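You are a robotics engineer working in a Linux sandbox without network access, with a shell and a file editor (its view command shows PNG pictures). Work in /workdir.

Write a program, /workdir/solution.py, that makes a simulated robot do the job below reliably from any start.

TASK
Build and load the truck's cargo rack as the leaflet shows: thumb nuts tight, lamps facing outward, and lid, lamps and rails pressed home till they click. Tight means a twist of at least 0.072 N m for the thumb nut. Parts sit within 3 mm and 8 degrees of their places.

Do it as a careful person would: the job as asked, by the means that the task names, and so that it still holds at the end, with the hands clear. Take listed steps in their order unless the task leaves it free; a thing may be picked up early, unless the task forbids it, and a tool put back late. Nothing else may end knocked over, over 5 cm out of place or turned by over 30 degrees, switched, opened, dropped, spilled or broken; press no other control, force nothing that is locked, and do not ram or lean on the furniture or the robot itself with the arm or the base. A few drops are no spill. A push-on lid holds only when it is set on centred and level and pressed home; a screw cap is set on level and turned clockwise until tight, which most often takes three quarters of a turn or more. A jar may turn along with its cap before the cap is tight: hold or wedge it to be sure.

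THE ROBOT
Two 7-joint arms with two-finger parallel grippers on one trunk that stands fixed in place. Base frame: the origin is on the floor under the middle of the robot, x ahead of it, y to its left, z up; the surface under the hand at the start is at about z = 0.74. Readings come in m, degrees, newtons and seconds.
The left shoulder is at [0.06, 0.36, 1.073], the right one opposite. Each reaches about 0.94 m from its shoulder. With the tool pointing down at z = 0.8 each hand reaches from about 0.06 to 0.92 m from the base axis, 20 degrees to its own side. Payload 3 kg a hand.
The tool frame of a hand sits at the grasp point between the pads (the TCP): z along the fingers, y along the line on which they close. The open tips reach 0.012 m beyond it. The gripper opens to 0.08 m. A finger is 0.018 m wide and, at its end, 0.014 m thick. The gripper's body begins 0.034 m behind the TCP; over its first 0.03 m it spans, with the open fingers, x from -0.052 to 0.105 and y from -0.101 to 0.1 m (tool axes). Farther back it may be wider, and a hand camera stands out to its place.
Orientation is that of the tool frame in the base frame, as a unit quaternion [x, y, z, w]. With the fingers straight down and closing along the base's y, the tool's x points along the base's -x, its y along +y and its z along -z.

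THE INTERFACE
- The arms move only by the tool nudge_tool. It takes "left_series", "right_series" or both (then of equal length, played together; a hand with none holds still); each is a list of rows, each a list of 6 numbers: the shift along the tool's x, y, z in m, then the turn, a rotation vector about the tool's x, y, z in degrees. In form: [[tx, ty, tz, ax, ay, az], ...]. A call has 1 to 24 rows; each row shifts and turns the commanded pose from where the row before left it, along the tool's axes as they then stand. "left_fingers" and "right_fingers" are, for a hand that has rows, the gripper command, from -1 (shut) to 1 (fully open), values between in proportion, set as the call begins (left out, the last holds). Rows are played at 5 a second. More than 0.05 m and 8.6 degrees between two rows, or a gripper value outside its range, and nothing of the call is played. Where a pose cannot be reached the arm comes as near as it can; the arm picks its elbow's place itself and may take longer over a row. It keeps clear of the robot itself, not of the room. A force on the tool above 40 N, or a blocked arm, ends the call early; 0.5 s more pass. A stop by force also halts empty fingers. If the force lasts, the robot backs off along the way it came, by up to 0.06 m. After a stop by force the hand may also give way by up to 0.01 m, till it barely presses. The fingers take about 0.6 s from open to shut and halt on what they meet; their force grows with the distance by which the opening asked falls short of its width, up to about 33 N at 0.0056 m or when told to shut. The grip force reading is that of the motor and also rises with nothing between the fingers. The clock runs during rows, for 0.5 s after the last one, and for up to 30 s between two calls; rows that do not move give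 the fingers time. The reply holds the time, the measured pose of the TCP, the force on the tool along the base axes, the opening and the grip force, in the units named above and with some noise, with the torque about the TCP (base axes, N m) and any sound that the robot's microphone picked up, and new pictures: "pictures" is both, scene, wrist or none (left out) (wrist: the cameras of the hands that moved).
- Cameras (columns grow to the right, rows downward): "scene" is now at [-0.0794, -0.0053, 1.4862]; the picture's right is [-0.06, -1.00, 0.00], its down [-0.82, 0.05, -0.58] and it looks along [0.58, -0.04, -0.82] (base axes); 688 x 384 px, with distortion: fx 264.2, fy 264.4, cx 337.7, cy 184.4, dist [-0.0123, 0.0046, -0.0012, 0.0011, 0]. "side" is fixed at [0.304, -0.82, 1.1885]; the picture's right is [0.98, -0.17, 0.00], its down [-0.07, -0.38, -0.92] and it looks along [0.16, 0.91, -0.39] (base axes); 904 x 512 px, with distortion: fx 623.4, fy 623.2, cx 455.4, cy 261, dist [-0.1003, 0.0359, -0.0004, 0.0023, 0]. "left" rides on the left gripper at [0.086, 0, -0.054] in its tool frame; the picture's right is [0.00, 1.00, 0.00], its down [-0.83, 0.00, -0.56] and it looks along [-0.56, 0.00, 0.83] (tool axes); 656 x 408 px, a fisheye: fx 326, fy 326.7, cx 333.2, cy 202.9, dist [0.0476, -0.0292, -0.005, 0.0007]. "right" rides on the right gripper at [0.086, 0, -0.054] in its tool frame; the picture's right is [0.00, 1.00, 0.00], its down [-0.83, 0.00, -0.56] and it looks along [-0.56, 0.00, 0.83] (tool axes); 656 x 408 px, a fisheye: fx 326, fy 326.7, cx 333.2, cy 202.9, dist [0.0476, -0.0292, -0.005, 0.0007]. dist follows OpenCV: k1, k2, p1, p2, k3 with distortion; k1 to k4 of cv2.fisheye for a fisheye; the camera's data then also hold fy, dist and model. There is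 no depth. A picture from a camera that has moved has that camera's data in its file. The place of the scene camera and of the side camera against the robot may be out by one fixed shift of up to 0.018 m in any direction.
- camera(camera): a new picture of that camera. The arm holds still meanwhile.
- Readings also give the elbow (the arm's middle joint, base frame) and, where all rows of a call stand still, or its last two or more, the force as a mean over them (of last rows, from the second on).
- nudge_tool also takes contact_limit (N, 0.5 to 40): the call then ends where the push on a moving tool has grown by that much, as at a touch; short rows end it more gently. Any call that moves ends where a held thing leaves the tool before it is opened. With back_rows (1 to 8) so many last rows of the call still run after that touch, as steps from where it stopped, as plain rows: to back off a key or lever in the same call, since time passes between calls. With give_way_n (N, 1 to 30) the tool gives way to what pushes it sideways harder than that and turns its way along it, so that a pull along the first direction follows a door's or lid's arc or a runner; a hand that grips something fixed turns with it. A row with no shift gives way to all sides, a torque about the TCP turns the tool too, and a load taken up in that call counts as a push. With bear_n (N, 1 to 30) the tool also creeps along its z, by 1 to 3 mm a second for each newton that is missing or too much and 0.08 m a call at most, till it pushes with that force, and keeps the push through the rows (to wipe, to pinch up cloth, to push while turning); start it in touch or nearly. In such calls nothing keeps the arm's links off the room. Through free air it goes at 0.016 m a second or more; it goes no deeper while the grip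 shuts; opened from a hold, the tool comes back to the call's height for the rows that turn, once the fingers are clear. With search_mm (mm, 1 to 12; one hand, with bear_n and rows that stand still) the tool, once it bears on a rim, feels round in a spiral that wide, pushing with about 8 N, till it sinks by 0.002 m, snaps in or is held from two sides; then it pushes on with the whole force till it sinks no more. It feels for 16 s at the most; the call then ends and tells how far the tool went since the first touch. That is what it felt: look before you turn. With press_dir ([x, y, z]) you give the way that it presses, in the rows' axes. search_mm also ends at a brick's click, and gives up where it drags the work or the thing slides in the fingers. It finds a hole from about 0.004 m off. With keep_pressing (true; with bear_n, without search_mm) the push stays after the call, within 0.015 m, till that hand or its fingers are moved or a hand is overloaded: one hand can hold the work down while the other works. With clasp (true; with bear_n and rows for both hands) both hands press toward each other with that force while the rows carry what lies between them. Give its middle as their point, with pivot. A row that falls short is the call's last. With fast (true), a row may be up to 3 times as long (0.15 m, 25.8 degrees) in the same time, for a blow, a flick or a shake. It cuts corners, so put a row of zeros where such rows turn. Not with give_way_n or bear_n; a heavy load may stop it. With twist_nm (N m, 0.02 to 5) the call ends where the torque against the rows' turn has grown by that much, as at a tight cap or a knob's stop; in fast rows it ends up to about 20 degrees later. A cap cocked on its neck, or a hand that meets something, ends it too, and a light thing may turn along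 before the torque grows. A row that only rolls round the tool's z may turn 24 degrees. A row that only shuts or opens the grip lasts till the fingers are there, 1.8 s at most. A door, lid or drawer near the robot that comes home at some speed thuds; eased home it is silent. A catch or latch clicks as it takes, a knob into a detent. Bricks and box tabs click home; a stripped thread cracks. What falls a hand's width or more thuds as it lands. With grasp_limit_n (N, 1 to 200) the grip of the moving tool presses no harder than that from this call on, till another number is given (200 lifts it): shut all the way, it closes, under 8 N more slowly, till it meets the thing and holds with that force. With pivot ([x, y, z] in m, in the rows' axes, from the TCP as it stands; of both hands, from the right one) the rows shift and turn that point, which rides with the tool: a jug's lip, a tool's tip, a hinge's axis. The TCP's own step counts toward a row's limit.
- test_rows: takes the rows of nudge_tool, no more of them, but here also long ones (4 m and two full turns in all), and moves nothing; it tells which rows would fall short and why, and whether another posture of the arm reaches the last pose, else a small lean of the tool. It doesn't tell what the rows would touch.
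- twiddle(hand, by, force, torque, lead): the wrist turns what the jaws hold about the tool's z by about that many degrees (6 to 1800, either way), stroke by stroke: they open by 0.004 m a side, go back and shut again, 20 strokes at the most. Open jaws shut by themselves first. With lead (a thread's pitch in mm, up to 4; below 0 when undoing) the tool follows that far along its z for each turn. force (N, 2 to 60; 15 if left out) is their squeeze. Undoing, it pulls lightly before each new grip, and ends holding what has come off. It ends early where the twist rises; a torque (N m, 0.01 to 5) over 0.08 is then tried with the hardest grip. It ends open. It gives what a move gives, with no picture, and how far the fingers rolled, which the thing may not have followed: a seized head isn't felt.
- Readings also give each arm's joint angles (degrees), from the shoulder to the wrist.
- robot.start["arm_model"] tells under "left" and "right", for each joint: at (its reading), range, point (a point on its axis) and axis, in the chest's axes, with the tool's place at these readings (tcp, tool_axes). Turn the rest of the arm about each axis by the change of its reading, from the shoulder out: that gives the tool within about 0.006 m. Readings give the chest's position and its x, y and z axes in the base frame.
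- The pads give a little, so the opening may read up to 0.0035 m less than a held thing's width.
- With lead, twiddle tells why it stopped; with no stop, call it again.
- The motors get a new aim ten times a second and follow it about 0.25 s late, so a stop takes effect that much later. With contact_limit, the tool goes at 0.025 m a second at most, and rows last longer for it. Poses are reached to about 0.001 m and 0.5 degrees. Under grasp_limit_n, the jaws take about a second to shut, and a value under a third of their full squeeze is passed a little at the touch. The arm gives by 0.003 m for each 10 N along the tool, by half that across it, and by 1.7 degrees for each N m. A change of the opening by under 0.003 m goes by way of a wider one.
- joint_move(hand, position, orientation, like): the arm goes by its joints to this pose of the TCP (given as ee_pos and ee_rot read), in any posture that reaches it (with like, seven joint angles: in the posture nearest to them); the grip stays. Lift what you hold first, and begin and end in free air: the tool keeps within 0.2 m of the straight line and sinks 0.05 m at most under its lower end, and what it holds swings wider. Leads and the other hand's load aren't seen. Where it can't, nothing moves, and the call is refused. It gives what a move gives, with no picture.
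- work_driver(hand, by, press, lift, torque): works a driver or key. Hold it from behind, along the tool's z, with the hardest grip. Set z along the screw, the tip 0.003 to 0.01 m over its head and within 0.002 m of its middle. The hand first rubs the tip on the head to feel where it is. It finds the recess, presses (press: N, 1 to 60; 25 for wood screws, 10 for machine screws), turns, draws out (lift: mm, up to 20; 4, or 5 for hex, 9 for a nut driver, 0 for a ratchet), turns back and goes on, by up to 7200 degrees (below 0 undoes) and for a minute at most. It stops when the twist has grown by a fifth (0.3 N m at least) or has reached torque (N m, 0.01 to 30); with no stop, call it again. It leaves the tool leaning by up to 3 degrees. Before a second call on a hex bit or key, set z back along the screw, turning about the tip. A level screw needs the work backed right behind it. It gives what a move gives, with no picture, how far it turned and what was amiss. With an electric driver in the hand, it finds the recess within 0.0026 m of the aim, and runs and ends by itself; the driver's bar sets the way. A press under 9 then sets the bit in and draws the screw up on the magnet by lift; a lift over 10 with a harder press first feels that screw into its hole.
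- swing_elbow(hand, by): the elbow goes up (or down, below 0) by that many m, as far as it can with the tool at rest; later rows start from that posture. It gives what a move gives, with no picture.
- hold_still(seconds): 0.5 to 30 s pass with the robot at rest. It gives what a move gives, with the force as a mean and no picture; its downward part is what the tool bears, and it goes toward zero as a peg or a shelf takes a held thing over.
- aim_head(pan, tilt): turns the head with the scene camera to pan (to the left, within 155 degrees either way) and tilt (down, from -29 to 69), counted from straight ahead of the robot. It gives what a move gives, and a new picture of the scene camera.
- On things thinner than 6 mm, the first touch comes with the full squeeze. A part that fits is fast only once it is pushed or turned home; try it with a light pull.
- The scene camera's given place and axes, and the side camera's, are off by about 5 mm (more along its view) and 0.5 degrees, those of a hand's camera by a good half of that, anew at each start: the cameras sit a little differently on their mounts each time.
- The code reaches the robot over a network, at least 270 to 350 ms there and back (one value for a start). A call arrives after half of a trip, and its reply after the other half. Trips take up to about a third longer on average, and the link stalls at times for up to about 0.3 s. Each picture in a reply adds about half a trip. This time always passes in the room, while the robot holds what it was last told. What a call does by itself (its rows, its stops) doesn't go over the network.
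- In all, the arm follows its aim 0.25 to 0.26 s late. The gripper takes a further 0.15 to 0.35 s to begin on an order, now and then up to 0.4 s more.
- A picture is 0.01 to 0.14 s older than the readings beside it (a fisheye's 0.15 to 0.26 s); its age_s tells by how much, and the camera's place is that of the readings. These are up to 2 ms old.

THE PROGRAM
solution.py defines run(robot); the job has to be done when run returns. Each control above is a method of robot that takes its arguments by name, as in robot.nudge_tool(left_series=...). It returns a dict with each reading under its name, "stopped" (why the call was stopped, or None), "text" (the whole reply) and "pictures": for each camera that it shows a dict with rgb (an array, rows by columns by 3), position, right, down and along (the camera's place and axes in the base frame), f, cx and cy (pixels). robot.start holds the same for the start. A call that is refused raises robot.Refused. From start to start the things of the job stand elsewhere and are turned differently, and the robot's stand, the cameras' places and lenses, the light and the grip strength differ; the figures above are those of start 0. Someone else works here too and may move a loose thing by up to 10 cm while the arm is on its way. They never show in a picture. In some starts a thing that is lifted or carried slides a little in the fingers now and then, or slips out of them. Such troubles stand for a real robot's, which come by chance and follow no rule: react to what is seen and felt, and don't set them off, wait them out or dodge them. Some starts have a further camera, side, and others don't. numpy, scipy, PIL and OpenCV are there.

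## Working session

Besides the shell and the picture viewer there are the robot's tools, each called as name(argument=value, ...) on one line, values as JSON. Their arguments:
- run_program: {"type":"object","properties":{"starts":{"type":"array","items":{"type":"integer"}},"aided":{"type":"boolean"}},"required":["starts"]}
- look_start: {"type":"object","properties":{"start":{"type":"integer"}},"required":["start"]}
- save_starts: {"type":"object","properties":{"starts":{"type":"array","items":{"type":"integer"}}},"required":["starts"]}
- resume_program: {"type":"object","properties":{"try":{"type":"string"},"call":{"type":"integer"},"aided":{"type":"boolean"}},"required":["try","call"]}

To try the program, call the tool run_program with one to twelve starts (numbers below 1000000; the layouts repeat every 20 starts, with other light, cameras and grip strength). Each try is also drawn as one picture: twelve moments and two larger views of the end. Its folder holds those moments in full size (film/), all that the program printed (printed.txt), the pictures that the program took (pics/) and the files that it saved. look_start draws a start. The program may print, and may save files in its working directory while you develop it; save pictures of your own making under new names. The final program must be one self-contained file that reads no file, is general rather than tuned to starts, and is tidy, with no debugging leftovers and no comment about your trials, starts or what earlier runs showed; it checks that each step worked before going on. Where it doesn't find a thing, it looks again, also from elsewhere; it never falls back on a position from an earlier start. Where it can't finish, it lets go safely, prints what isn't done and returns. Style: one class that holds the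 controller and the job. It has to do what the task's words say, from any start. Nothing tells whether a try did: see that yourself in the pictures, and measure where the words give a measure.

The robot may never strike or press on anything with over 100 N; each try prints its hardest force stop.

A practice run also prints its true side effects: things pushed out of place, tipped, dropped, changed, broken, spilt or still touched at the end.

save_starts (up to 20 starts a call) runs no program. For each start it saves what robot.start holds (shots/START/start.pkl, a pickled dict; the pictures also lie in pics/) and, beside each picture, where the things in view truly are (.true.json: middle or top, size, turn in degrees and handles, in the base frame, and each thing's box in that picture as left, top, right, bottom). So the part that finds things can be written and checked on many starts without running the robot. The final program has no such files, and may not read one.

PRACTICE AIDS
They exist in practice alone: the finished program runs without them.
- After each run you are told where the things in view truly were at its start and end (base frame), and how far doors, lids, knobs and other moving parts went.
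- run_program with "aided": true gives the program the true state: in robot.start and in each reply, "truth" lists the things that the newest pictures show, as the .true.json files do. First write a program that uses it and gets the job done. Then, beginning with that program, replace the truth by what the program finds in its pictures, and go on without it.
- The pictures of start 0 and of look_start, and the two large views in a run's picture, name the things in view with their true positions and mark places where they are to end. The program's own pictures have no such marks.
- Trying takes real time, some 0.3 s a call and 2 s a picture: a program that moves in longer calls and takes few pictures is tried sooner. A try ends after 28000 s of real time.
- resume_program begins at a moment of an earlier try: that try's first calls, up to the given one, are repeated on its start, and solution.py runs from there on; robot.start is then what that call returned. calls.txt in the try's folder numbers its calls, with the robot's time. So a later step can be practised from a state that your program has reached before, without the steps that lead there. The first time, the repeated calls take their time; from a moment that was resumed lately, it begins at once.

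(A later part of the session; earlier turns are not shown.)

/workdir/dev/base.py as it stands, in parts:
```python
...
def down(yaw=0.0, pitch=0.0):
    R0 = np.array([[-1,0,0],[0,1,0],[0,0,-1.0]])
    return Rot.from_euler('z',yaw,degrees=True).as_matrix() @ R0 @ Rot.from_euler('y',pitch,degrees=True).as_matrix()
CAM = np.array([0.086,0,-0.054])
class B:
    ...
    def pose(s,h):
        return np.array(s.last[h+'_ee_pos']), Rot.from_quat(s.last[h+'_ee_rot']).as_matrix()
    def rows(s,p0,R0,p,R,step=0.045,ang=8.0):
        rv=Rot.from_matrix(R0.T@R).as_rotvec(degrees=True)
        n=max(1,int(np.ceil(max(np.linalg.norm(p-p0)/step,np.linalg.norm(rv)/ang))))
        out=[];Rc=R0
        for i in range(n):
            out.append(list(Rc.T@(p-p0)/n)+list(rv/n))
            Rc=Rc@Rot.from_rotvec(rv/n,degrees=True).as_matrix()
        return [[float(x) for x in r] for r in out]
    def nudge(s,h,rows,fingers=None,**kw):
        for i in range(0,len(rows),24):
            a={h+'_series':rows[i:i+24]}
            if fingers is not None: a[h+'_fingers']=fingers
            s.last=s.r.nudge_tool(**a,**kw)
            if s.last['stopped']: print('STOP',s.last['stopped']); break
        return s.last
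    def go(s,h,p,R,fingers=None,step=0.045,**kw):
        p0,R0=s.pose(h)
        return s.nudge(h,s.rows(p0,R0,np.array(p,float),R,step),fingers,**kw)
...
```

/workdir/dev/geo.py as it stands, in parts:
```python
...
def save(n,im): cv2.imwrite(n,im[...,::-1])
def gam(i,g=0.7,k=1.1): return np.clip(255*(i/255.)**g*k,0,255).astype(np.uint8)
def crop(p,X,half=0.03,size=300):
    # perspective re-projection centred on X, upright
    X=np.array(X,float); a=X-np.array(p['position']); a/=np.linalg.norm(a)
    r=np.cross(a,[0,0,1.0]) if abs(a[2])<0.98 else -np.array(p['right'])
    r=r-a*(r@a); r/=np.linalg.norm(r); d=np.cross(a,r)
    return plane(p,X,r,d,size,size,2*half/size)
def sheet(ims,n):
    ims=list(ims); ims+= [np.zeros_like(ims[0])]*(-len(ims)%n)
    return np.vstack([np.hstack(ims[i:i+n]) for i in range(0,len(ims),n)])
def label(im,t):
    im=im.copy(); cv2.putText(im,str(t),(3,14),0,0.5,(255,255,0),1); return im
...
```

View /workdir/v/a.png

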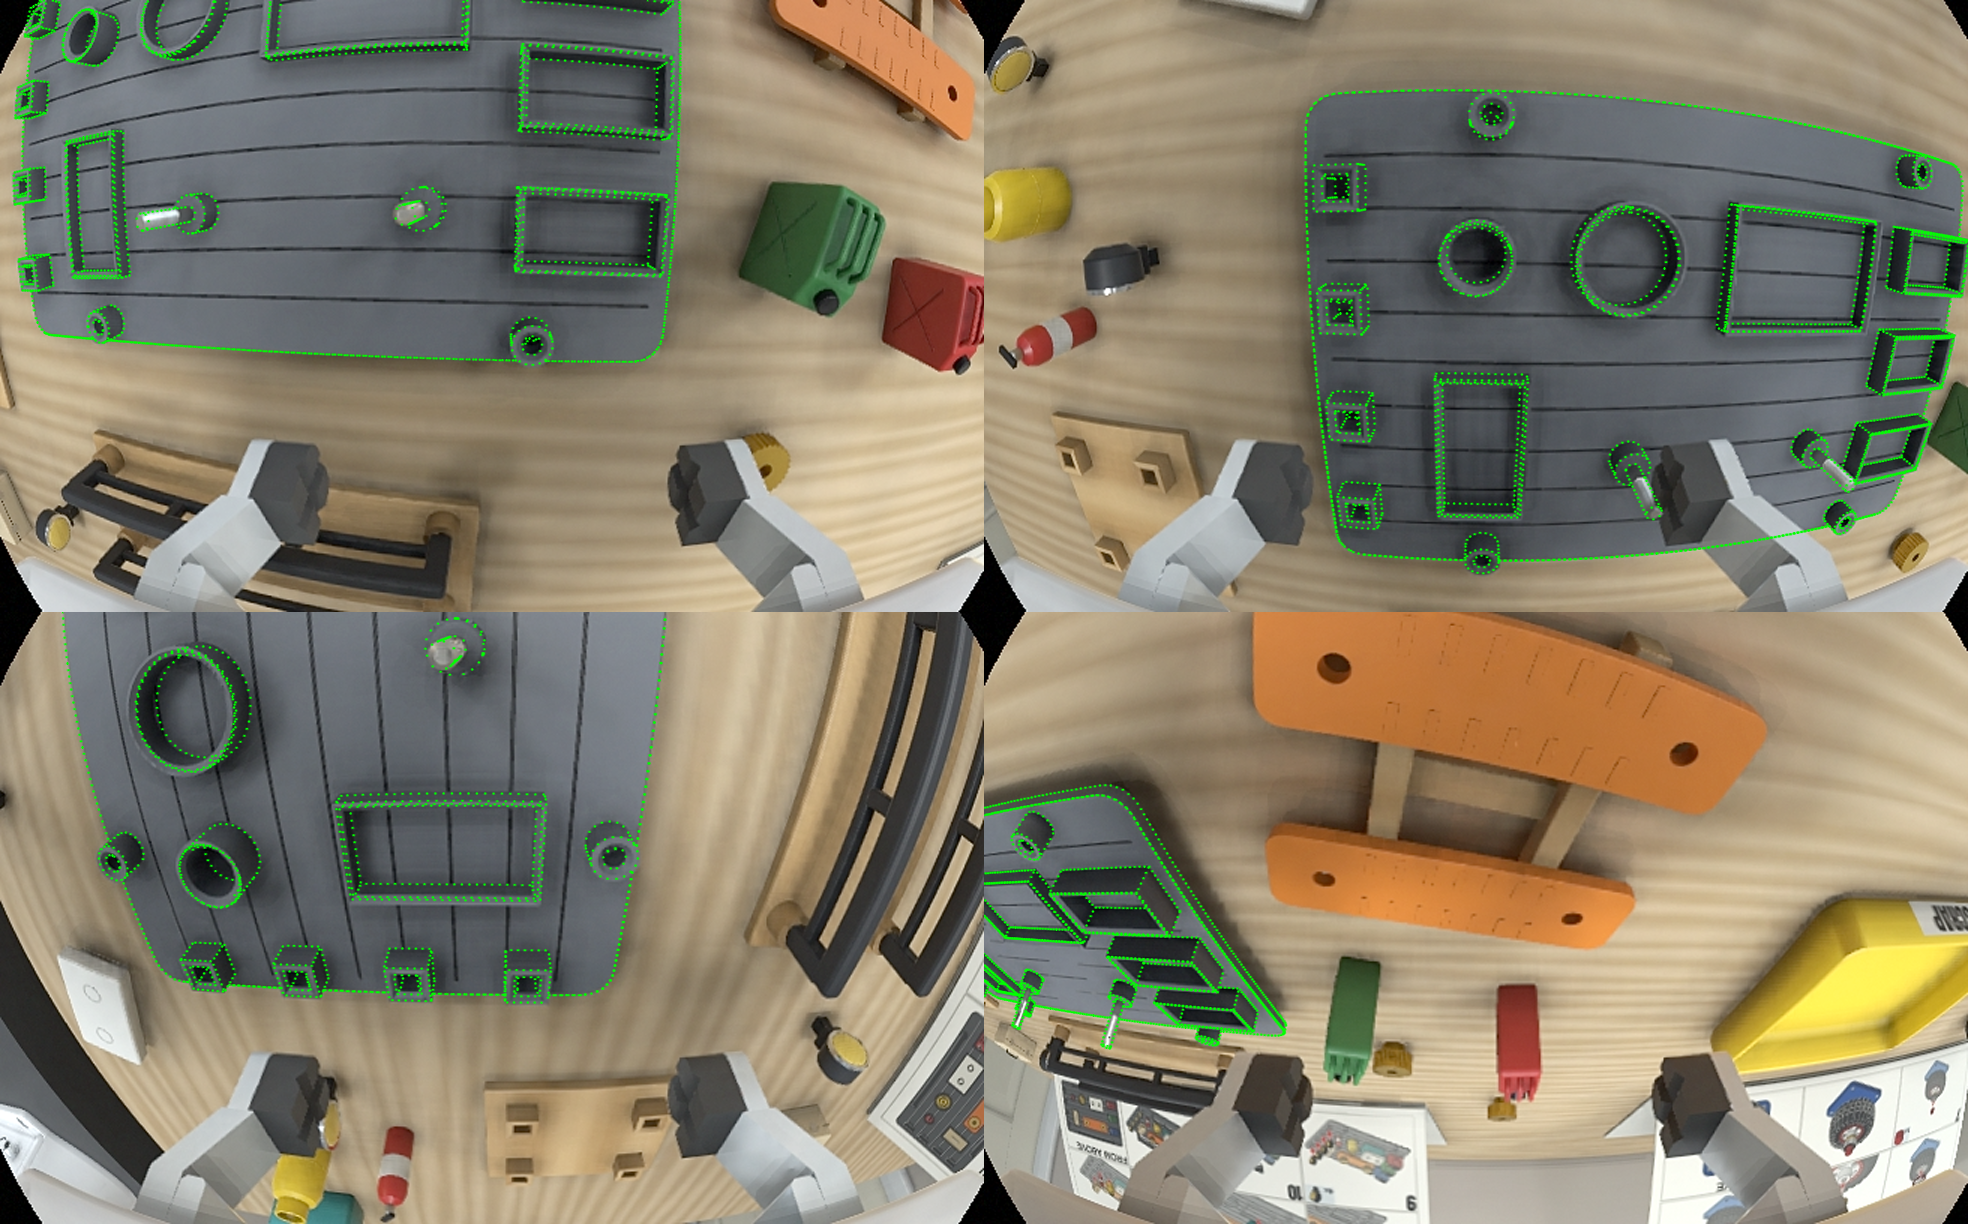

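```bash
cd /workdir; cat >> dev/base.py <<'EOF'
def fk(m,q):
    T=np.eye(4); A=[];P=[]
    for a,p,d in zip(m['axis'],m['point'],np.radians(np.array(q)-m['at'])):
        a=np.array(a)/np.linalg.norm(a); p=np.array(p)
        A.append(T[:3,:3]@a); P.append(T[:3,:3]@p+T[:3,3])
        S=np.eye(4); S[:3,:3]=Rot.from_rotvec(a*d).as_matrix(); S[:3,3]=p-S[:3,:3]@p; T=T@S
    E=np.eye(4); E[:3,:3]=np.array(m['tool_axes']).T; E[:3,3]=m['tcp']; T=T@E
    A=np.array(A);P=np.array(P)
    return T,np.vstack([np.cross(A,T[:3,3]-P).T,A.T])
def ik(m,h,p,yaw,pitch):
    s=1 if h=='left' else -1
    p=np.array(p)-[0,0,1.073]; R=down(yaw,pitch)
    az=-s*np.degrees(np.arctan2(p[1]-s*0.36,p[0]-0.06))
    q=np.array([az,15,0,120,0,45,az+s*yaw])
    for i in range(40):
        T,J=fk(m,q); e=np.r_[p-T[:3,3],Rot.from_matrix(R@T[:3,:3].T).as_rotvec()]
        J=np.vstack([J,np.eye(7)[2]*0.02]); e=np.r_[e,-0.02*np.radians(q[2])]
        q=q+np.clip(np.degrees(np.linalg.solve(J.T@J+1e-4*np.eye(7),J.T@e)),-15,15)
    return q,np.linalg.norm(e[:6])
def jump(b,h,p,yaw,pitch=0):
    q,e=ik(b.r.start['arm_model'][h],h,p,yaw,pitch)
    t=b.last['time']
    b.last=b.r.joint_move(hand=h,position=[float(x) for x in p],orientation=[float(x) for x in Rot.from_matrix(down(yaw,pitch)).as_quat()],like=[float(x) for x in q])
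    print('jump',h,np.round(p,3),yaw,pitch,np.round(q),round(e,4),b.last[h+'_ee_pos'],b.last[h+'_joint angles'],round(b.last['time']-t,1))
EOF
cat > /workdir/dev/e3.py <<'EOF'
def run(robot):
    b=B(robot); log=[]
    jump(b,'right',[0.45,-0.5,1.05],0)
    jump(b,'left',[0.46,0.036,0.86],0,10)
    def rec(tag,h='left'):
        o=b.last; o.pop('truth',None); log.append((tag,o))
        print(tag,o[h+'_ee_pos'],o[h+'_ee_rot'],o['pictures'][h]['position'],o[h+'_joint angles'],o['time'])
    Z=[[0]*6]
    for i in range(3):
        b.nudge('left',Z*2,pictures='wrist'); rec('still')
    for d in [0.0003]*4+[-0.0003]*4+[0.002]*3+[0.02,-0.02,-0.02,0.02]:
        b.nudge('left',[[0,d,0,0,0,0]]+Z*2,pictures='wrist'); rec('y%g'%d)
    b.nudge('left',[[0,0.04,0,0,0,0]],pictures='wrist'); rec('quick')
    b.nudge('left',Z,pictures='wrist'); rec('after')
    b.nudge('left',Z*3,pictures='wrist'); rec('after')
    def view(h,tgt,yaw,pitch,dist,tag):
        R=down(yaw,pitch)
        al=R@np.array([-np.sin(np.radians(24)),0,np.cos(np.radians(24))])
        p=np.array(tgt)-dist*al-R@CAM
        while True:
            pts=np.array([[x,y,z] for x in(-0.052,0.105) for y in(-0.1,0.1) for z in(-0.034,-0.07)]+[[0,0.05,0.012],[0,-0.05,0.012]])@R.T+p
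            if pts[:,2].min()>0.797: break
            p=p-al*0.003
        p0,R0=b.pose(h)
        b.go(h,[p0[0],p0[1],0.88],R0)
        jump(b,h,[p[0],p[1],0.88],yaw,pitch)
        p0,R0=b.pose(h)
        b.nudge(h,b.rows(p0,R0,p,R)+Z*3,pictures='wrist'); rec(tag,h)
    things=dict(bottle=(0.39,-0.19),box=(0.356,-0.293),chest=(0.61,-0.17))
    for k,t in things.items():
        for yaw,pitch in [(-90,-20),(-90,20),(0,20),(-20,-20),(-160,-15)]:
            if k=='chest' and yaw==-160: continue
            try: view('left',[t[0],t[1],0.76],yaw,pitch,0.11,k)
            except robot.Refused as e: print(e)
    b.go('left',[0.5,-0.1,0.95],b.pose('left')[1])
    for y in (-0.15,-0.05,0.05,0.15):
        jump(b,'left',[0.66,y,0.88],0,-22)
        b.go('left',[0.71,y,0.86],down(0,-22)); b.nudge('left',Z*2,pictures='wrist'); rec('leaf')
        b.go('left',[0.76,y,0.93],down(0,-22)); b.nudge('left',Z*2,pictures='wrist'); rec('leaf')
        b.go('left',[0.66,y,0.93],down(0,-22))
    jump(b,'left',[0.45,0.3,1.0],0)
    for f in (1,0.0,-0.5,-1):
        b.nudge('left',Z*6,fingers=f,pictures='wrist'); rec('fing'); print(b.last['left_gripper_width'])
    pickle.dump(log,open('log.pkl','wb'))
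EOF
cd /workdir; cat dev/base.py dev/e3.py > solution.py
```

```text
(no output)
```

run_program(starts=[0], aided=true)

```text
start 0: the program ran to its end; ended at 158 s after 92 calls; force stops 0; side effects: none; picture: runs/005_start0/film.png
truly, at the start (base frame, m): cargo rack deck middle [0.434, 0.036, 0.762], turned -91.0 degrees; sand ladder middle [0.343, 0.259, 0.752], turned -105.0 degrees; sand ladder middle [0.403, 0.243, 0.752], turned -105.0 degrees; red jerry can middle [0.497, 0.267, 0.764], turned 2.0 degrees; green jerry can middle [0.475, 0.199, 0.764], turned -18.0 degrees; blue jerry can middle [0.281, 0.058, 0.764], turned 45.0 degrees; model cool box middle [0.356, -0.293, 0.755], turned -180.0 degrees; model gas bottle middle [0.375, -0.207, 0.763], turned -154.0 degrees; model fire extinguisher middle [0.426, -0.194, 0.763], turned 55.0 degrees; model tool chest middle [0.627, -0.202, 0.751], turned -88.0 degrees; thumb nut middle [0.673, 0.268, 0.748], turned -54.0 degrees; thumb nut middle [0.557, 0.202, 0.748], turned -164.0 degrees; cool box lid middle [0.303, -0.107, 0.747], turned 70.0 degrees; model spot lamp middle [0.318, -0.215, 0.757], turned 44.0 degrees; model spot lamp middle [0.281, -0.008, 0.757], turned -33.0 degrees; model spot lamp middle [0.4, -0.152, 0.757], turned 2.0 degrees
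truly, at the end (base frame, m): cargo rack deck middle [0.434, 0.036, 0.762], turned -91.0 degrees; sand ladder middle [0.343, 0.259, 0.752], turned -105.0 degrees; sand ladder middle [0.403, 0.243, 0.752], turned -105.0 degrees; red jerry can middle [0.497, 0.267, 0.764], turned 2.0 degrees; green jerry can middle [0.475, 0.199, 0.764], turned -18.0 degrees; blue jerry can middle [0.281, 0.058, 0.764], turned 45.0 degrees; model cool box middle [0.356, -0.293, 0.755], turned -180.0 degrees; model gas bottle middle [0.375, -0.207, 0.763], turned -154.0 degrees; model fire extinguisher middle [0.426, -0.194, 0.763], turned 55.0 degrees; model tool chest middle [0.627, -0.202, 0.751], turned -88.0 degrees; thumb nut middle [0.673, 0.268, 0.748], turned -54.0 degrees; thumb nut middle [0.557, 0.202, 0.748], turned -164.0 degrees; cool box lid middle [0.303, -0.107, 0.747], turned 70.0 degrees; model spot lamp middle [0.318, -0.215, 0.757], turned 44.0 degrees; model spot lamp middle [0.281, -0.008, 0.757], turned -33.0 degrees; model spot lamp middle [0.4, -0.152, 0.757], turned 2.0 degrees
33.5, 34.2] 3.3
chest [0.6299, -0.1778, 0.8177] [0.171, 0.97, -0.029, 0.17] [ 0.5367 -0.1434  0.8397] [45.6, 53.5, -2.2, 80.5, -13.6, 28.6, 35.5] 108.0
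jump left [ 0.66 -0.15  0.88] 0 -22 [ 42.  49.  -0.  78. -24.  39.  59.] 0.0 [0.6599, -0.1493, 0.8793] [42.8, 48.6, -1.0, 78.5, -22.6, 38.7, 58.3] 2.2
leaf [0.7093, -0.1511, 0.8606] [0.0, 0.981, -0.002, 0.193] [ 0.6093 -0.1504  0.8783] [40.2, 59.0, -0.3, 62.9, -20.5, 42.5, 53.4] 114.7
leaf [0.7592, -0.1484, 0.9295] [0.001, 0.982, -0.002, 0.188] [ 0.659  -0.1473  0.9482] [38.9, 73.3, -1.5, 27.0, -13.2, 63.0, 42.8] 118.2
jump left [ 0.66 -0.05  0.88] 0 -22 [ 35.  38.  -0.  98. -27.  28.  57.] 0.0 [0.6601, -0.0494, 0.8801] [35.8, 37.6, -0.7, 98.4, -26.3, 28.3, 56.7] 1.6
leaf [0.7099, -0.0499, 0.8601] [0.001, 0.981, -0.002, 0.192] [ 0.6099 -0.0492  0.8782] [32.9, 46.2, 0.3, 86.6, -24.0, 30.5, 51.9] 124.0
leaf [0.7606, -0.0499, 0.9295] [-0.002, 0.982, 0.001, 0.19] [ 0.6608 -0.0498  0.9479] [30.0, 48.4, 2.7, 72.0, -20.0, 42.4, 44.5] 126.6
jump left [0.66 0.05 0.88] 0 -22 [ 27.  30.  -0. 112. -29.  20.  53.] 0.0 [0.6596, 0.0501, 0.8797] [27.6, 30.1, -0.8, 112.3, -28.8, 20.1, 52.8] 1.4
leaf [0.7108, 0.0505, 0.8602] [0.003, 0.982, 0.001, 0.19] [0.6108 0.0514 0.8789] [24.5, 38.5, 0.9, 101.0, -26.1, 22.6, 47.4] 132.2
leaf [0.7605, 0.0507, 0.9308] [-0.001, 0.982, -0.002, 0.189] [0.6607 0.051  0.9496] [20.7, 38.6, 4.7, 89.4, -20.9, 33.6, 39.7] 134.7
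jump left [0.66 0.15 0.88] 0 -22 [ 18.  25.  -0. 122. -29.  14.  44.] 0.0 [0.6598, 0.1489, 0.8798] [19.0, 25.0, -1.2, 121.9, -27.8, 13.5, 44.1] 2.1
leaf [0.7101, 0.1504, 0.8609] [0.0, 0.981, 0.001, 0.192] [0.6099 0.1509 0.8788] [16.3, 33.2, 0.6, 111.3, -25.2, 15.6, 39.8] 141.6
leaf [0.7611, 0.1511, 0.9292] [-0.001, 0.982, -0.003, 0.188] [0.6611 0.1516 0.9481] [11.4, 32.9, 6.0, 100.1, -19.1, 27.4, 31.4] 144.1
jump left [0.45 0.3  1.  ] 0 0 [  9. -21.  -0. 152.   0.  49.   9.] 0.0 [0.4494, 0.2999, 1.0002] [9.3, -21.3, -0.6, 152.5, -0.2, 48.6, 8.8] 2.2
fing [0.4497, 0.2998, 1.0001] [0.0, 1.0, -0.001, 0.001] [0.3637 0.3004 1.0545] [9.3, -21.2, -0.6, 152.3, -0.2, 48.8, 8.9] 150.0
0.0798
fing [0.4497, 0.2998, 1.0001] [0.0, 1.0, -0.001, 0.001] [0.3637 0.3004 1.0545] [9.3, -21.2, -0.6, 152.3, -0.2, 48.8, 8.9] 152.6
0.04
fing [0.4497, 0.2998, 1.0001] [0.0, 1.0, -0.001, 0.001] [0.3637 0.3004 1.0545] [9.3, -21.2, -0.6, 152.3, -0.2, 48.8, 8.9] 155.0
0.0199
fing [0.4497, 0.2999, 1.0001] [0.0, 1.0, -0.001, 0.001] [0.3637 0.3005 1.0545] [9.3, -21.2, -0.6, 152.3, -0.2, 48.8, 8.9] 157.5
0.0
```

```bash
cd /workdir; head -48 runs/005_start0/printed.txt | cut -c1-190
```

```text
jump right [ 0.45 -0.5   1.05] 0 0 [-20. -22.  -0. 145.   0.  57. -20.] 0.0 [0.4498, -0.5002, 1.0499] [-20.2, -21.8, 0.4, 144.8, 0.2, 56.9, -19.9] 1.9
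jump left [0.46  0.036 0.86 ] 0 10 [ 38.  18.   0. 129.   9.  42.  31.] 0.0 [0.4599, 0.0356, 0.8595] [37.3, 17.6, 0.5, 128.5, 8.7, 42.1, 31.0] 2.1
still [0.4602, 0.0359, 0.8598] [0.0, 0.996, 0.001, -0.086] [0.3849 0.0363 0.9282] [37.2, 17.6, 0.5, 128.5, 8.7, 42.1, 30.9] 5.2
still [0.4602, 0.0359, 0.8597] [0.0, 0.996, 0.001, -0.086] [0.3849 0.0363 0.9281] [37.2, 17.6, 0.5, 128.5, 8.7, 42.1, 30.9] 6.6
still [0.4602, 0.0359, 0.8597] [0.0, 0.996, 0.001, -0.086] [0.3849 0.0363 0.9281] [37.2, 17.6, 0.5, 128.5, 8.7, 42.1, 30.9] 7.9
y0.0003 [0.4602, 0.0359, 0.8597] [0.0, 0.996, 0.001, -0.086] [0.3849 0.0362 0.9281] [37.2, 17.6, 0.5, 128.5, 8.7, 42.1, 30.9] 9.5
y0.0003 [0.4605, 0.0368, 0.8597] [0.0, 0.996, 0.001, -0.086] [0.3848 0.0373 0.9283] [37.1, 17.5, 0.5, 128.7, 8.7, 42.1, 30.8] 11.1
y0.0003 [0.4604, 0.0368, 0.8597] [0.0, 0.996, 0.001, -0.086] [0.3848 0.0373 0.9282] [37.1, 17.5, 0.5, 128.7, 8.7, 42.1, 30.8] 12.6
y0.0003 [0.4605, 0.0368, 0.8597] [0.0, 0.996, 0.001, -0.086] [0.3848 0.0373 0.9282] [37.1, 17.5, 0.5, 128.7, 8.7, 42.1, 30.8] 14.2
y-0.0003 [0.4604, 0.0368, 0.8597] [0.0, 0.996, 0.001, -0.086] [0.3848 0.0373 0.9282] [37.1, 17.5, 0.5, 128.7, 8.7, 42.1, 30.8] 15.8
y-0.0003 [0.4604, 0.0368, 0.8596] [0.0, 0.996, 0.001, -0.086] [0.3848 0.0373 0.9282] [37.1, 17.5, 0.5, 128.7, 8.7, 42.1, 30.8] 17.4
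y-0.0003 [0.4601, 0.0358, 0.8596] [0.0, 0.996, 0.001, -0.086] [0.3846 0.0363 0.9283] [37.2, 17.6, 0.5, 128.5, 8.7, 42.1, 30.9] 18.9
y-0.0003 [0.4601, 0.0358, 0.8597] [0.0, 0.996, 0.001, -0.086] [0.3846 0.0364 0.9284] [37.2, 17.6, 0.5, 128.5, 8.7, 42.1, 30.9] 20.5
y0.002 [0.4603, 0.0378, 0.8598] [0.0, 0.996, 0.001, -0.086] [0.3851 0.0385 0.9282] [37.1, 17.4, 0.5, 128.8, 8.7, 42.1, 30.7] 22.1
y0.002 [0.4605, 0.0398, 0.8599] [0.0, 0.996, 0.001, -0.086] [0.3851 0.0403 0.9282] [37.0, 17.3, 0.4, 129.0, 8.7, 42.0, 30.5] 23.6
y0.002 [0.4605, 0.0418, 0.8599] [0.0, 0.996, 0.001, -0.086] [0.3851 0.0425 0.9283] [36.8, 17.1, 0.4, 129.2, 8.7, 41.9, 30.3] 25.2
y0.02 [0.4602, 0.0626, 0.8596] [0.0, 0.996, 0.001, -0.086] [0.3849 0.0633 0.9282] [35.6, 15.5, -0.2, 131.7, 8.7, 41.2, 28.5] 26.9
y-0.02 [0.4598, 0.0415, 0.8602] [0.0, 0.996, 0.001, -0.086] [0.3845 0.0419 0.9286] [36.7, 17.0, 0.5, 129.3, 8.6, 41.9, 30.4] 28.5
y-0.02 [0.46, 0.0219, 0.8602] [0.0, 0.996, 0.001, -0.086] [0.3846 0.0222 0.9288] [37.7, 18.6, 1.2, 126.8, 8.5, 42.7, 32.2] 30.1
y0.02 [0.4603, 0.0423, 0.8599] [0.0, 0.996, 0.001, -0.086] [0.385  0.0426 0.9283] [36.5, 17.1, 0.7, 129.3, 8.6, 41.9, 30.4] 31.6
quick [0.4603, 0.0821, 0.86] [0.0, 0.996, -0.001, -0.085] [0.3848 0.083  0.9284] [34.0, 14.1, -0.4, 134.0, 8.6, 40.4, 26.6] 32.8
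after [0.4602, 0.0821, 0.8598] [0.0, 0.996, 0.001, -0.086] [0.3848 0.0826 0.9281] [34.1, 14.2, -0.4, 133.9, 8.5, 40.6, 26.8] 34.0
after [0.4602, 0.0821, 0.8598] [0.0, 0.996, 0.001, -0.086] [0.3848 0.0826 0.9282] [34.1, 14.1, -0.4, 133.9, 8.5, 40.6, 26.8] 35.5
jump left [ 0.39  -0.213  0.88 ] -90 -20 [ 60.  28.   0. 114.  27.  22. -53.] 0.0 [0.39, -0.2129, 0.8798] [60.7, 28.5, -0.5, 114.1, 26.9, 22.2, -53.3] 2.9
bottle [0.3899, -0.213, 0.818] [0.695, 0.697, -0.124, 0.125] [ 0.3897 -0.1127  0.8391] [57.4, 36.1, 3.8, 112.5, 29.7, 15.6, -57.4] 41.5
jump left [ 0.39  -0.243  0.88 ] -90 20 [ 64.  49.   0.  71.  -9.  79. -23.] 0.0 [0.39, -0.2433, 0.8804] [63.1, 48.6, 1.0, 70.9, -9.6, 78.6, -22.8] 2.4
bottle [0.3894, -0.2431, 0.8091] [0.697, 0.696, 0.122, -0.122] [ 0.39   -0.1798  0.8899] [62.8, 54.8, 1.2, 70.7, -10.1, 72.7, -21.9] 47.0
jump left [ 0.443 -0.19   0.88 ] 0 20 [51. 41.  0. 85. 17. 68. 43.] 0.0 [0.4429, -0.1899, 0.8803] [51.0, 41.1, 0.1, 85.1, 17.0, 67.6, 42.9] 2.5
bottle [0.4431, -0.1888, 0.81] [0.0, 0.985, -0.001, -0.171] [ 0.3803 -0.1881  0.8903] [51.0, 47.3, 0.7, 85.3, 17.1, 60.9, 41.4] 52.8
jump left [ 0.411 -0.198  0.88 ] -20 -20 [ 58.  28.  -0. 113. -30.  25.  64.] 0.0 [0.4109, -0.1978, 0.8798] [58.8, 28.5, -0.5, 113.1, -29.7, 25.6, 63.9] 2.1
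bottle [0.4114, -0.198, 0.8179] [0.172, 0.97, -0.032, 0.171] [ 0.3181 -0.163   0.8395] [60.2, 36.0, -3.0, 111.6, -32.4, 19.2, 67.5] 58.1
jump left [ 0.364 -0.2    0.88 ] -160 -15 [  58.   31.   -0.  105.   19.   50. -115.] 0.0 [0.3638, -0.1994, 0.8796] [60.3, 30.6, -2.0, 104.4, 20.5, 50.0, -115.3] 5.2
bottle [0.3644, -0.1994, 0.8164] [0.976, 0.173, -0.128, 0.025] [ 0.456  -0.1654  0.8466] [58.8, 37.3, 0.0, 104.0, 21.7, 43.5, -117.6] 66.5
jump left [ 0.356 -0.316  0.88 ] -90 -20 [ 66.  39.   0.  96.  18.  27. -39.] 0.0 [0.3557, -0.3158, 0.8798] [64.4, 39.0, 1.7, 96.5, 15.6, 26.9, -37.2] 2.8
box [0.3562, -0.315, 0.8191] [0.696, 0.697, -0.122, 0.122] [ 0.3564 -0.2151  0.8409] [63.3, 45.8, 3.2, 94.9, 15.8, 22.0, -38.6] 72.5
it found no way there; nothing moved
jump left [ 0.409 -0.293  0.88 ] 0 20 [58. 56. -0. 59. 17. 76. 52.] 0.0 [0.4096, -0.2926, 0.8797] [58.1, 56.1, -0.9, 59.0, 18.1, 76.8, 51.7] 3.2
box [0.4092, -0.2937, 0.8112] [0.001, 0.985, -0.002, -0.172] [ 0.3463 -0.2925  0.8917] [58.1, 61.9, -0.3, 58.7, 18.0, 70.9, 50.2] 80.2
jump left [ 0.377 -0.301  0.88 ] -20 -20 [ 66.  40.  -0.  93. -25.  35.  65.] 0.0 [0.3773, -0.3008, 0.8799] [65.9, 39.6, 0.0, 93.6, -25.1, 35.0, 65.0] 2.0
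box [0.3771, -0.3015, 0.8185] [0.172, 0.97, -0.028, 0.169] [ 0.284  -0.2671  0.8405] [66.8, 46.4, -1.4, 91.5, -26.4, 30.9, 67.3] 85.3
jump left [ 0.33  -0.303  0.88 ] -160 -15 [  65.   43.   -0.   84.   18.   56. -106.] 0.0 [0.3303, -0.3021, 0.8801] [62.9, 42.9, 2.4, 83.8, 15.8, 56.0, -104.5] 5.0
box [0.3299, -0.3033, 0.8158] [0.976, 0.172, -0.132, 0.025] [ 0.4217 -0.2697  0.8454] [61.9, 49.2, 4.0, 82.9, 16.1, 50.4, -106.1] 93.7
jump left [ 0.61  -0.193  0.88 ] -90 -20 [ 43.  48.   0.  79.  22.  42. -62.] 0.0 [0.6109, -0.1926, 0.8804] [41.8, 48.0, 1.8, 78.5, 20.3, 41.4, -61.0] 2.1
chest [0.6084, -0.1935, 0.8178] [0.697, 0.696, -0.123, 0.123] [ 0.6087 -0.0933  0.8398] [41.3, 54.3, 3.1, 77.1, 20.5, 36.7, -62.5] 98.9
it found no way there; nothing moved
it found no way there; nothing moved
jump left [ 0.631 -0.178  0.88 ] -20 -20 [ 44.  47.  -0.  82. -15.  33.  35.] 0.0 [0.6316, -0.1783, 0.8804] [45.2, 47.1, -1.4, 81.9, -13.0, 33.5, 34.2] 3.3
chest [0.6299, -0.1778, 0.8177] [0.171, 0.97, -0.029, 0.17] [ 0.5367 -0.1434  0.8397] [45.6, 53.5, -2.2, 80.5, -13.6, 28.6, 35.5] 108.0
```

```bash
cd /workdir/dev; python3 -c "
from geo import *
log=pickle.load(open('../runs/005_start0/log.pkl','rb'))
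print([(i,t) for i,(t,o) in enumerate(log)][20:])
P=[o['pictures']['left'] for t,o in log]
ims=[]
for X,h,ids in [((0.375,-0.207,0.763),0.03,[21,22,24]),((0.426,-0.194,0.763),0.03,[21,23,24]),((0.356,-0.293,0.755),0.04,[26,27,28]),((0.627,-0.202,0.751),0.03,[30,31,24]),((0.4,-0.152,0.757),0.022,[25,21,29]),((0.615,-0.128,0.757),0.022,[31,30]),((0.51,-0.19,0.745),0.05,[23])]:
    ims+=[label(gam(crop(P[i],X,h)),i) for i in ids]
save('../v/a.png',sheet(ims,6))
ims=[gam(P[i]['rgb'][::-1,::-1][100:320,190:470]) for i in [32,34,36,38,33,35,37,39]]
ims=[cv2.resize(i,None,fx=1.75,fy=1.75,interpolation=cv2.INTER_CUBIC) for i in ims]
f=np.hstack([cv2.resize(gam(P[i]['rgb'][270:,160:490],0.55),(653,273),interpolation=cv2.INTER_CUBIC) for i in [40,41,43]])
s=sheet(ims,4)
save('../v/b.png',np.vstack([s[:,:f.shape[1]],f]))
"
```

```text
[(20, 'after'), (21, 'bottle'), (22, 'bottle'), (23, 'bottle'), (24, 'bottle'), (25, 'bottle'), (26, 'box'), (27, 'box'), (28, 'box'), (29, 'box'), (30, 'chest'), (31, 'chest'), (32, 'leaf'), (33, 'leaf'), (34, 'leaf'), (35, 'leaf'), (36, 'leaf'), (37, 'leaf'), (38, 'leaf'), (39, 'leaf'), (40, 'fing'), (41, 'fing'), (42, 'fing'), (43, 'fing')]
```

View /workdir/v/a.png

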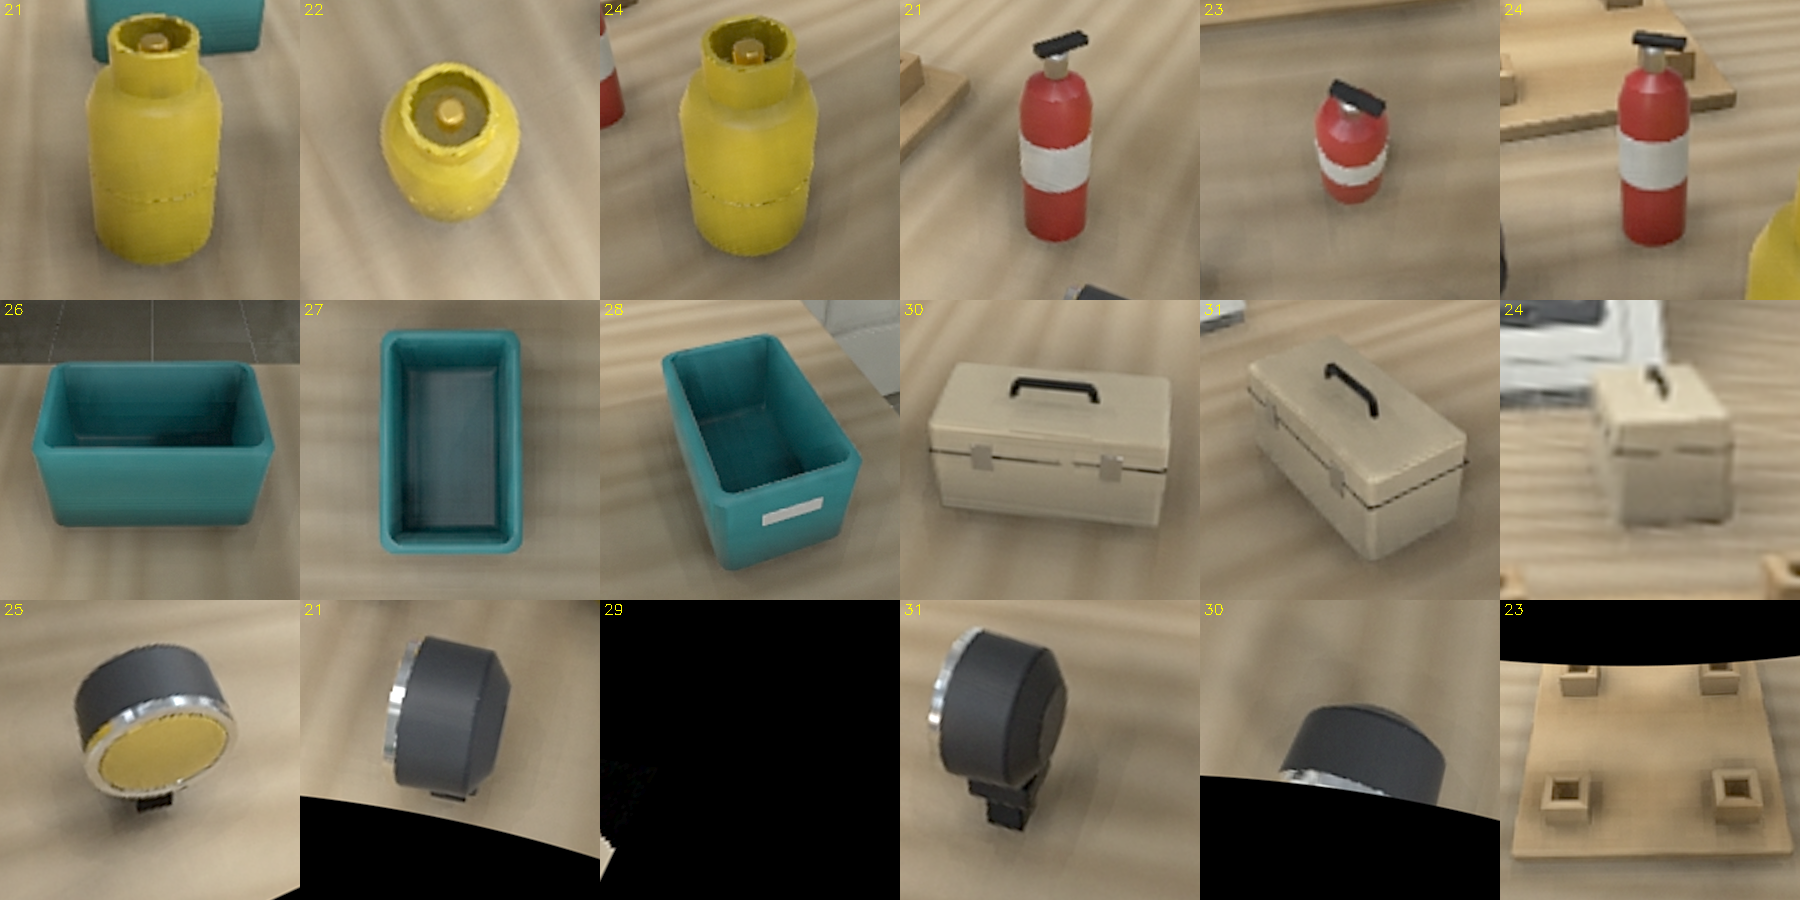

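View /workdir/v/b.png

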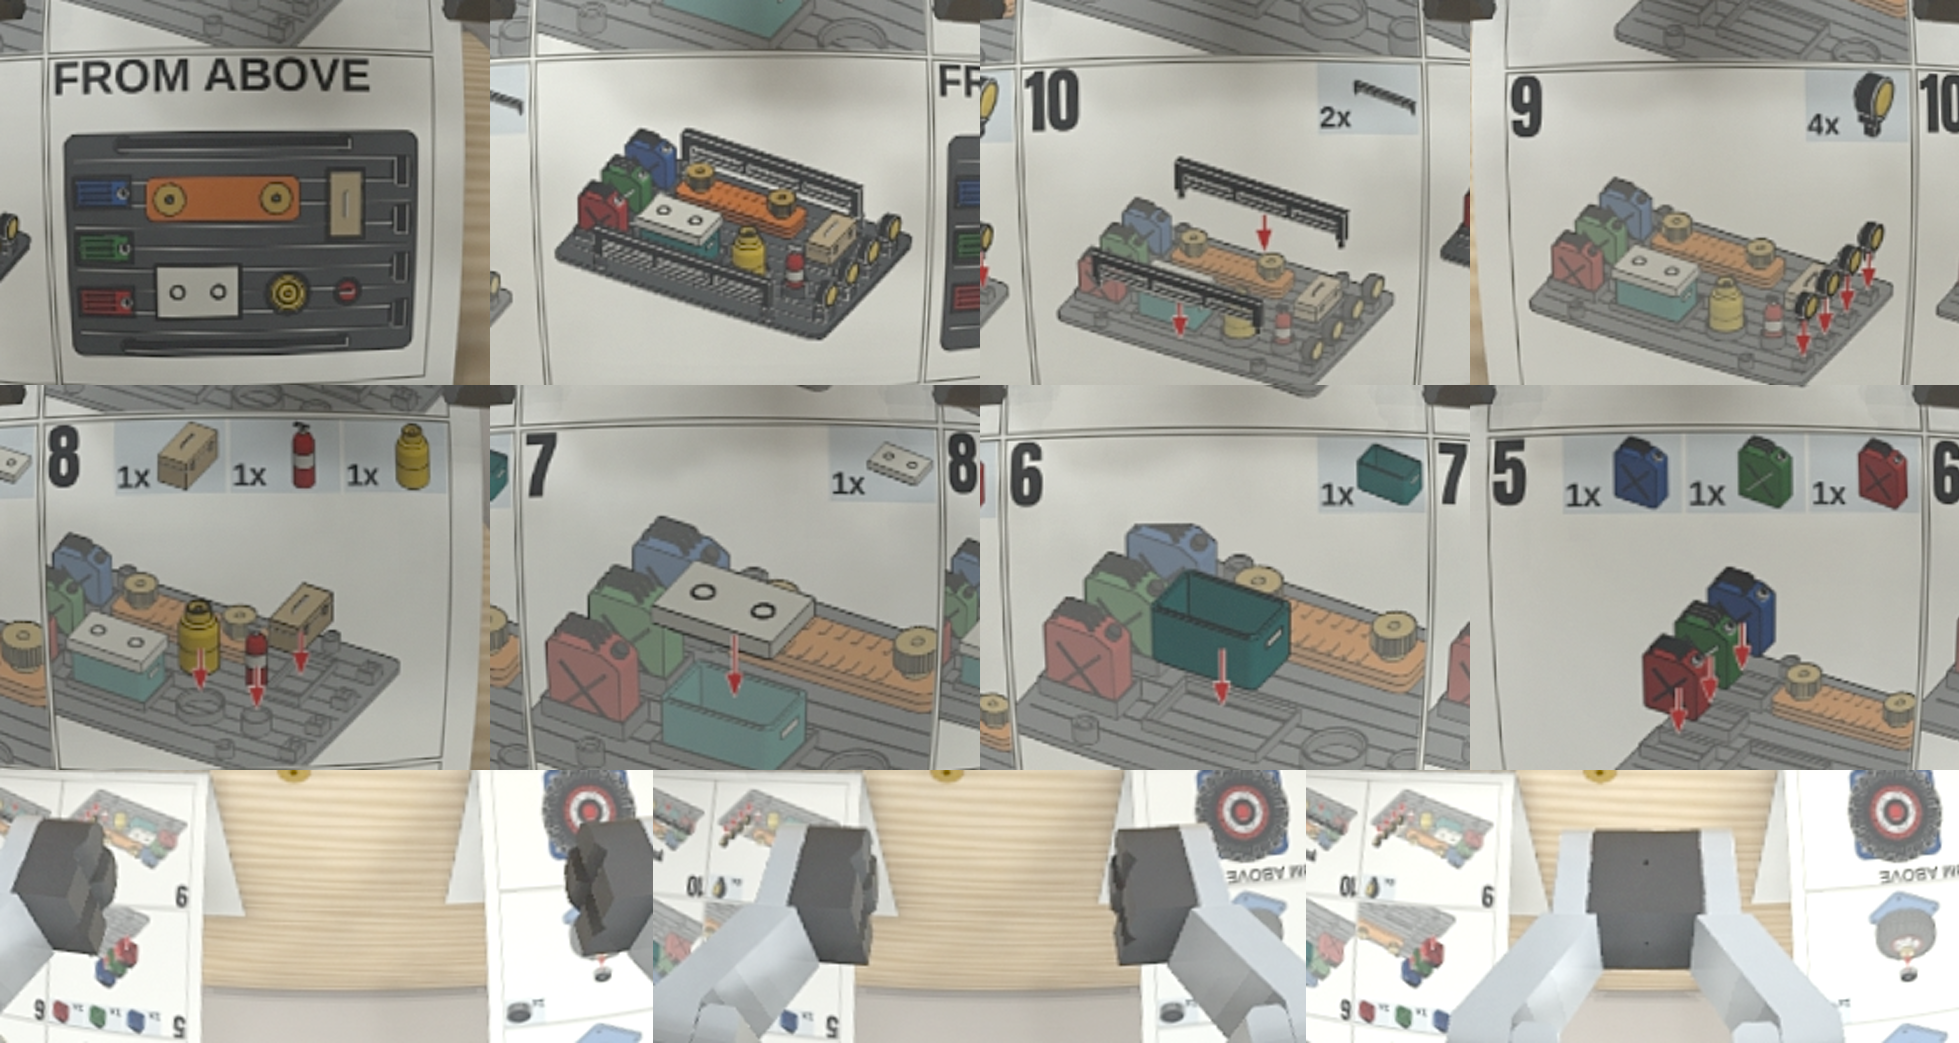

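```bash
cd /workdir; cat > dev/e4.py <<'EOF'
def run(robot):
    b=B(robot); log=[]
    tr={}
    for t in robot.start['truth']: tr.setdefault(t['name'],[]).append(t)
    aim={}
    Z=[[0]*6]
    def move(goals,pic=True,tag=''):
        R={h:b.rows(*aim[h],np.array(g[0],float),g[1]) for h,g in goals.items()}
        n=max(len(r) for r in R.values())
        R={h:r+Z*(n-len(r)+(2 if pic else 0)) for h,r in R.items()}
        n=len(next(iter(R.values())))
        for i in range(0,n,24):
            b.last=robot.nudge_tool(**{h+'_series':r[i:i+24] for h,r in R.items()},pictures='wrist' if pic and i+24>=n else 'none')
            if b.last['stopped']: print('STOP',b.last['stopped'])
        for h,g in goals.items(): aim[h]=(np.array(g[0],float),g[1])
        if pic:
            o=dict(b.last); o['aim']={h:aim[h] for h in goals}; log.append((tag,o))
            print(tag,[(np.round((o[h+'_ee_pos']-aim[h][0])*1000,1),o[h+'_joint angles']) for h in goals])
    def jmp(h,p,yaw,pitch):
        jump(b,h,p,yaw,pitch); aim[h]=(np.array(p,float),down(yaw,pitch))
    for h in('left','right'): aim[h]=b.pose(h)
    move({'left':([0.45,0.36,1.03],down()),'right':([0.45,-0.36,1.03],down())},False)
    jmp('left',[0.40,0.36,1.0],0,15); jmp('right',[0.40,-0.36,1.0],0,15)
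    for x,y,pt in [(0.36,0.115,15),(0.52,0.115,15),(0.68,0.115,10),(0.68,-0.115,10),(0.52,-0.115,15),(0.36,-0.115,15)]:
        move({'left':([x,y+0.215,1.0],down(0,pt)),'right':([x,y-0.215,1.0],down(0,pt))},tag='survey')
    c=np.array(tr['cargo rack deck'][0]['centre']); c[2]=0.752
    park={'left':[0.36,0.5,1.0],'right':[0.36,-0.5,1.0]}
    move({h:(park[h],down()) for h in park},False)
    for h,s in(('left',1),('right',-1)):
        for k,(yaw,pitch,d) in enumerate([(0,15,0.2),(45,0,0.18),(-45,0,0.18),(-110,0,0.18)]):
            R=down(s*yaw,pitch); al=R@np.array([-np.sin(np.radians(27)),0,np.cos(np.radians(27))])
            p=c-d*al-R@CAM
            if k==0: jmp(h,p+[0,0,0.04],s*yaw,pitch)
            move({h:(p,R)},tag='deck')
        move({h:(park[h],down())},False)
    pickle.dump((log,robot.start['truth']),open('log.pkl','wb'))
EOF
cat dev/base.py dev/e4.py > solution.py
```

```text
(no output)
```

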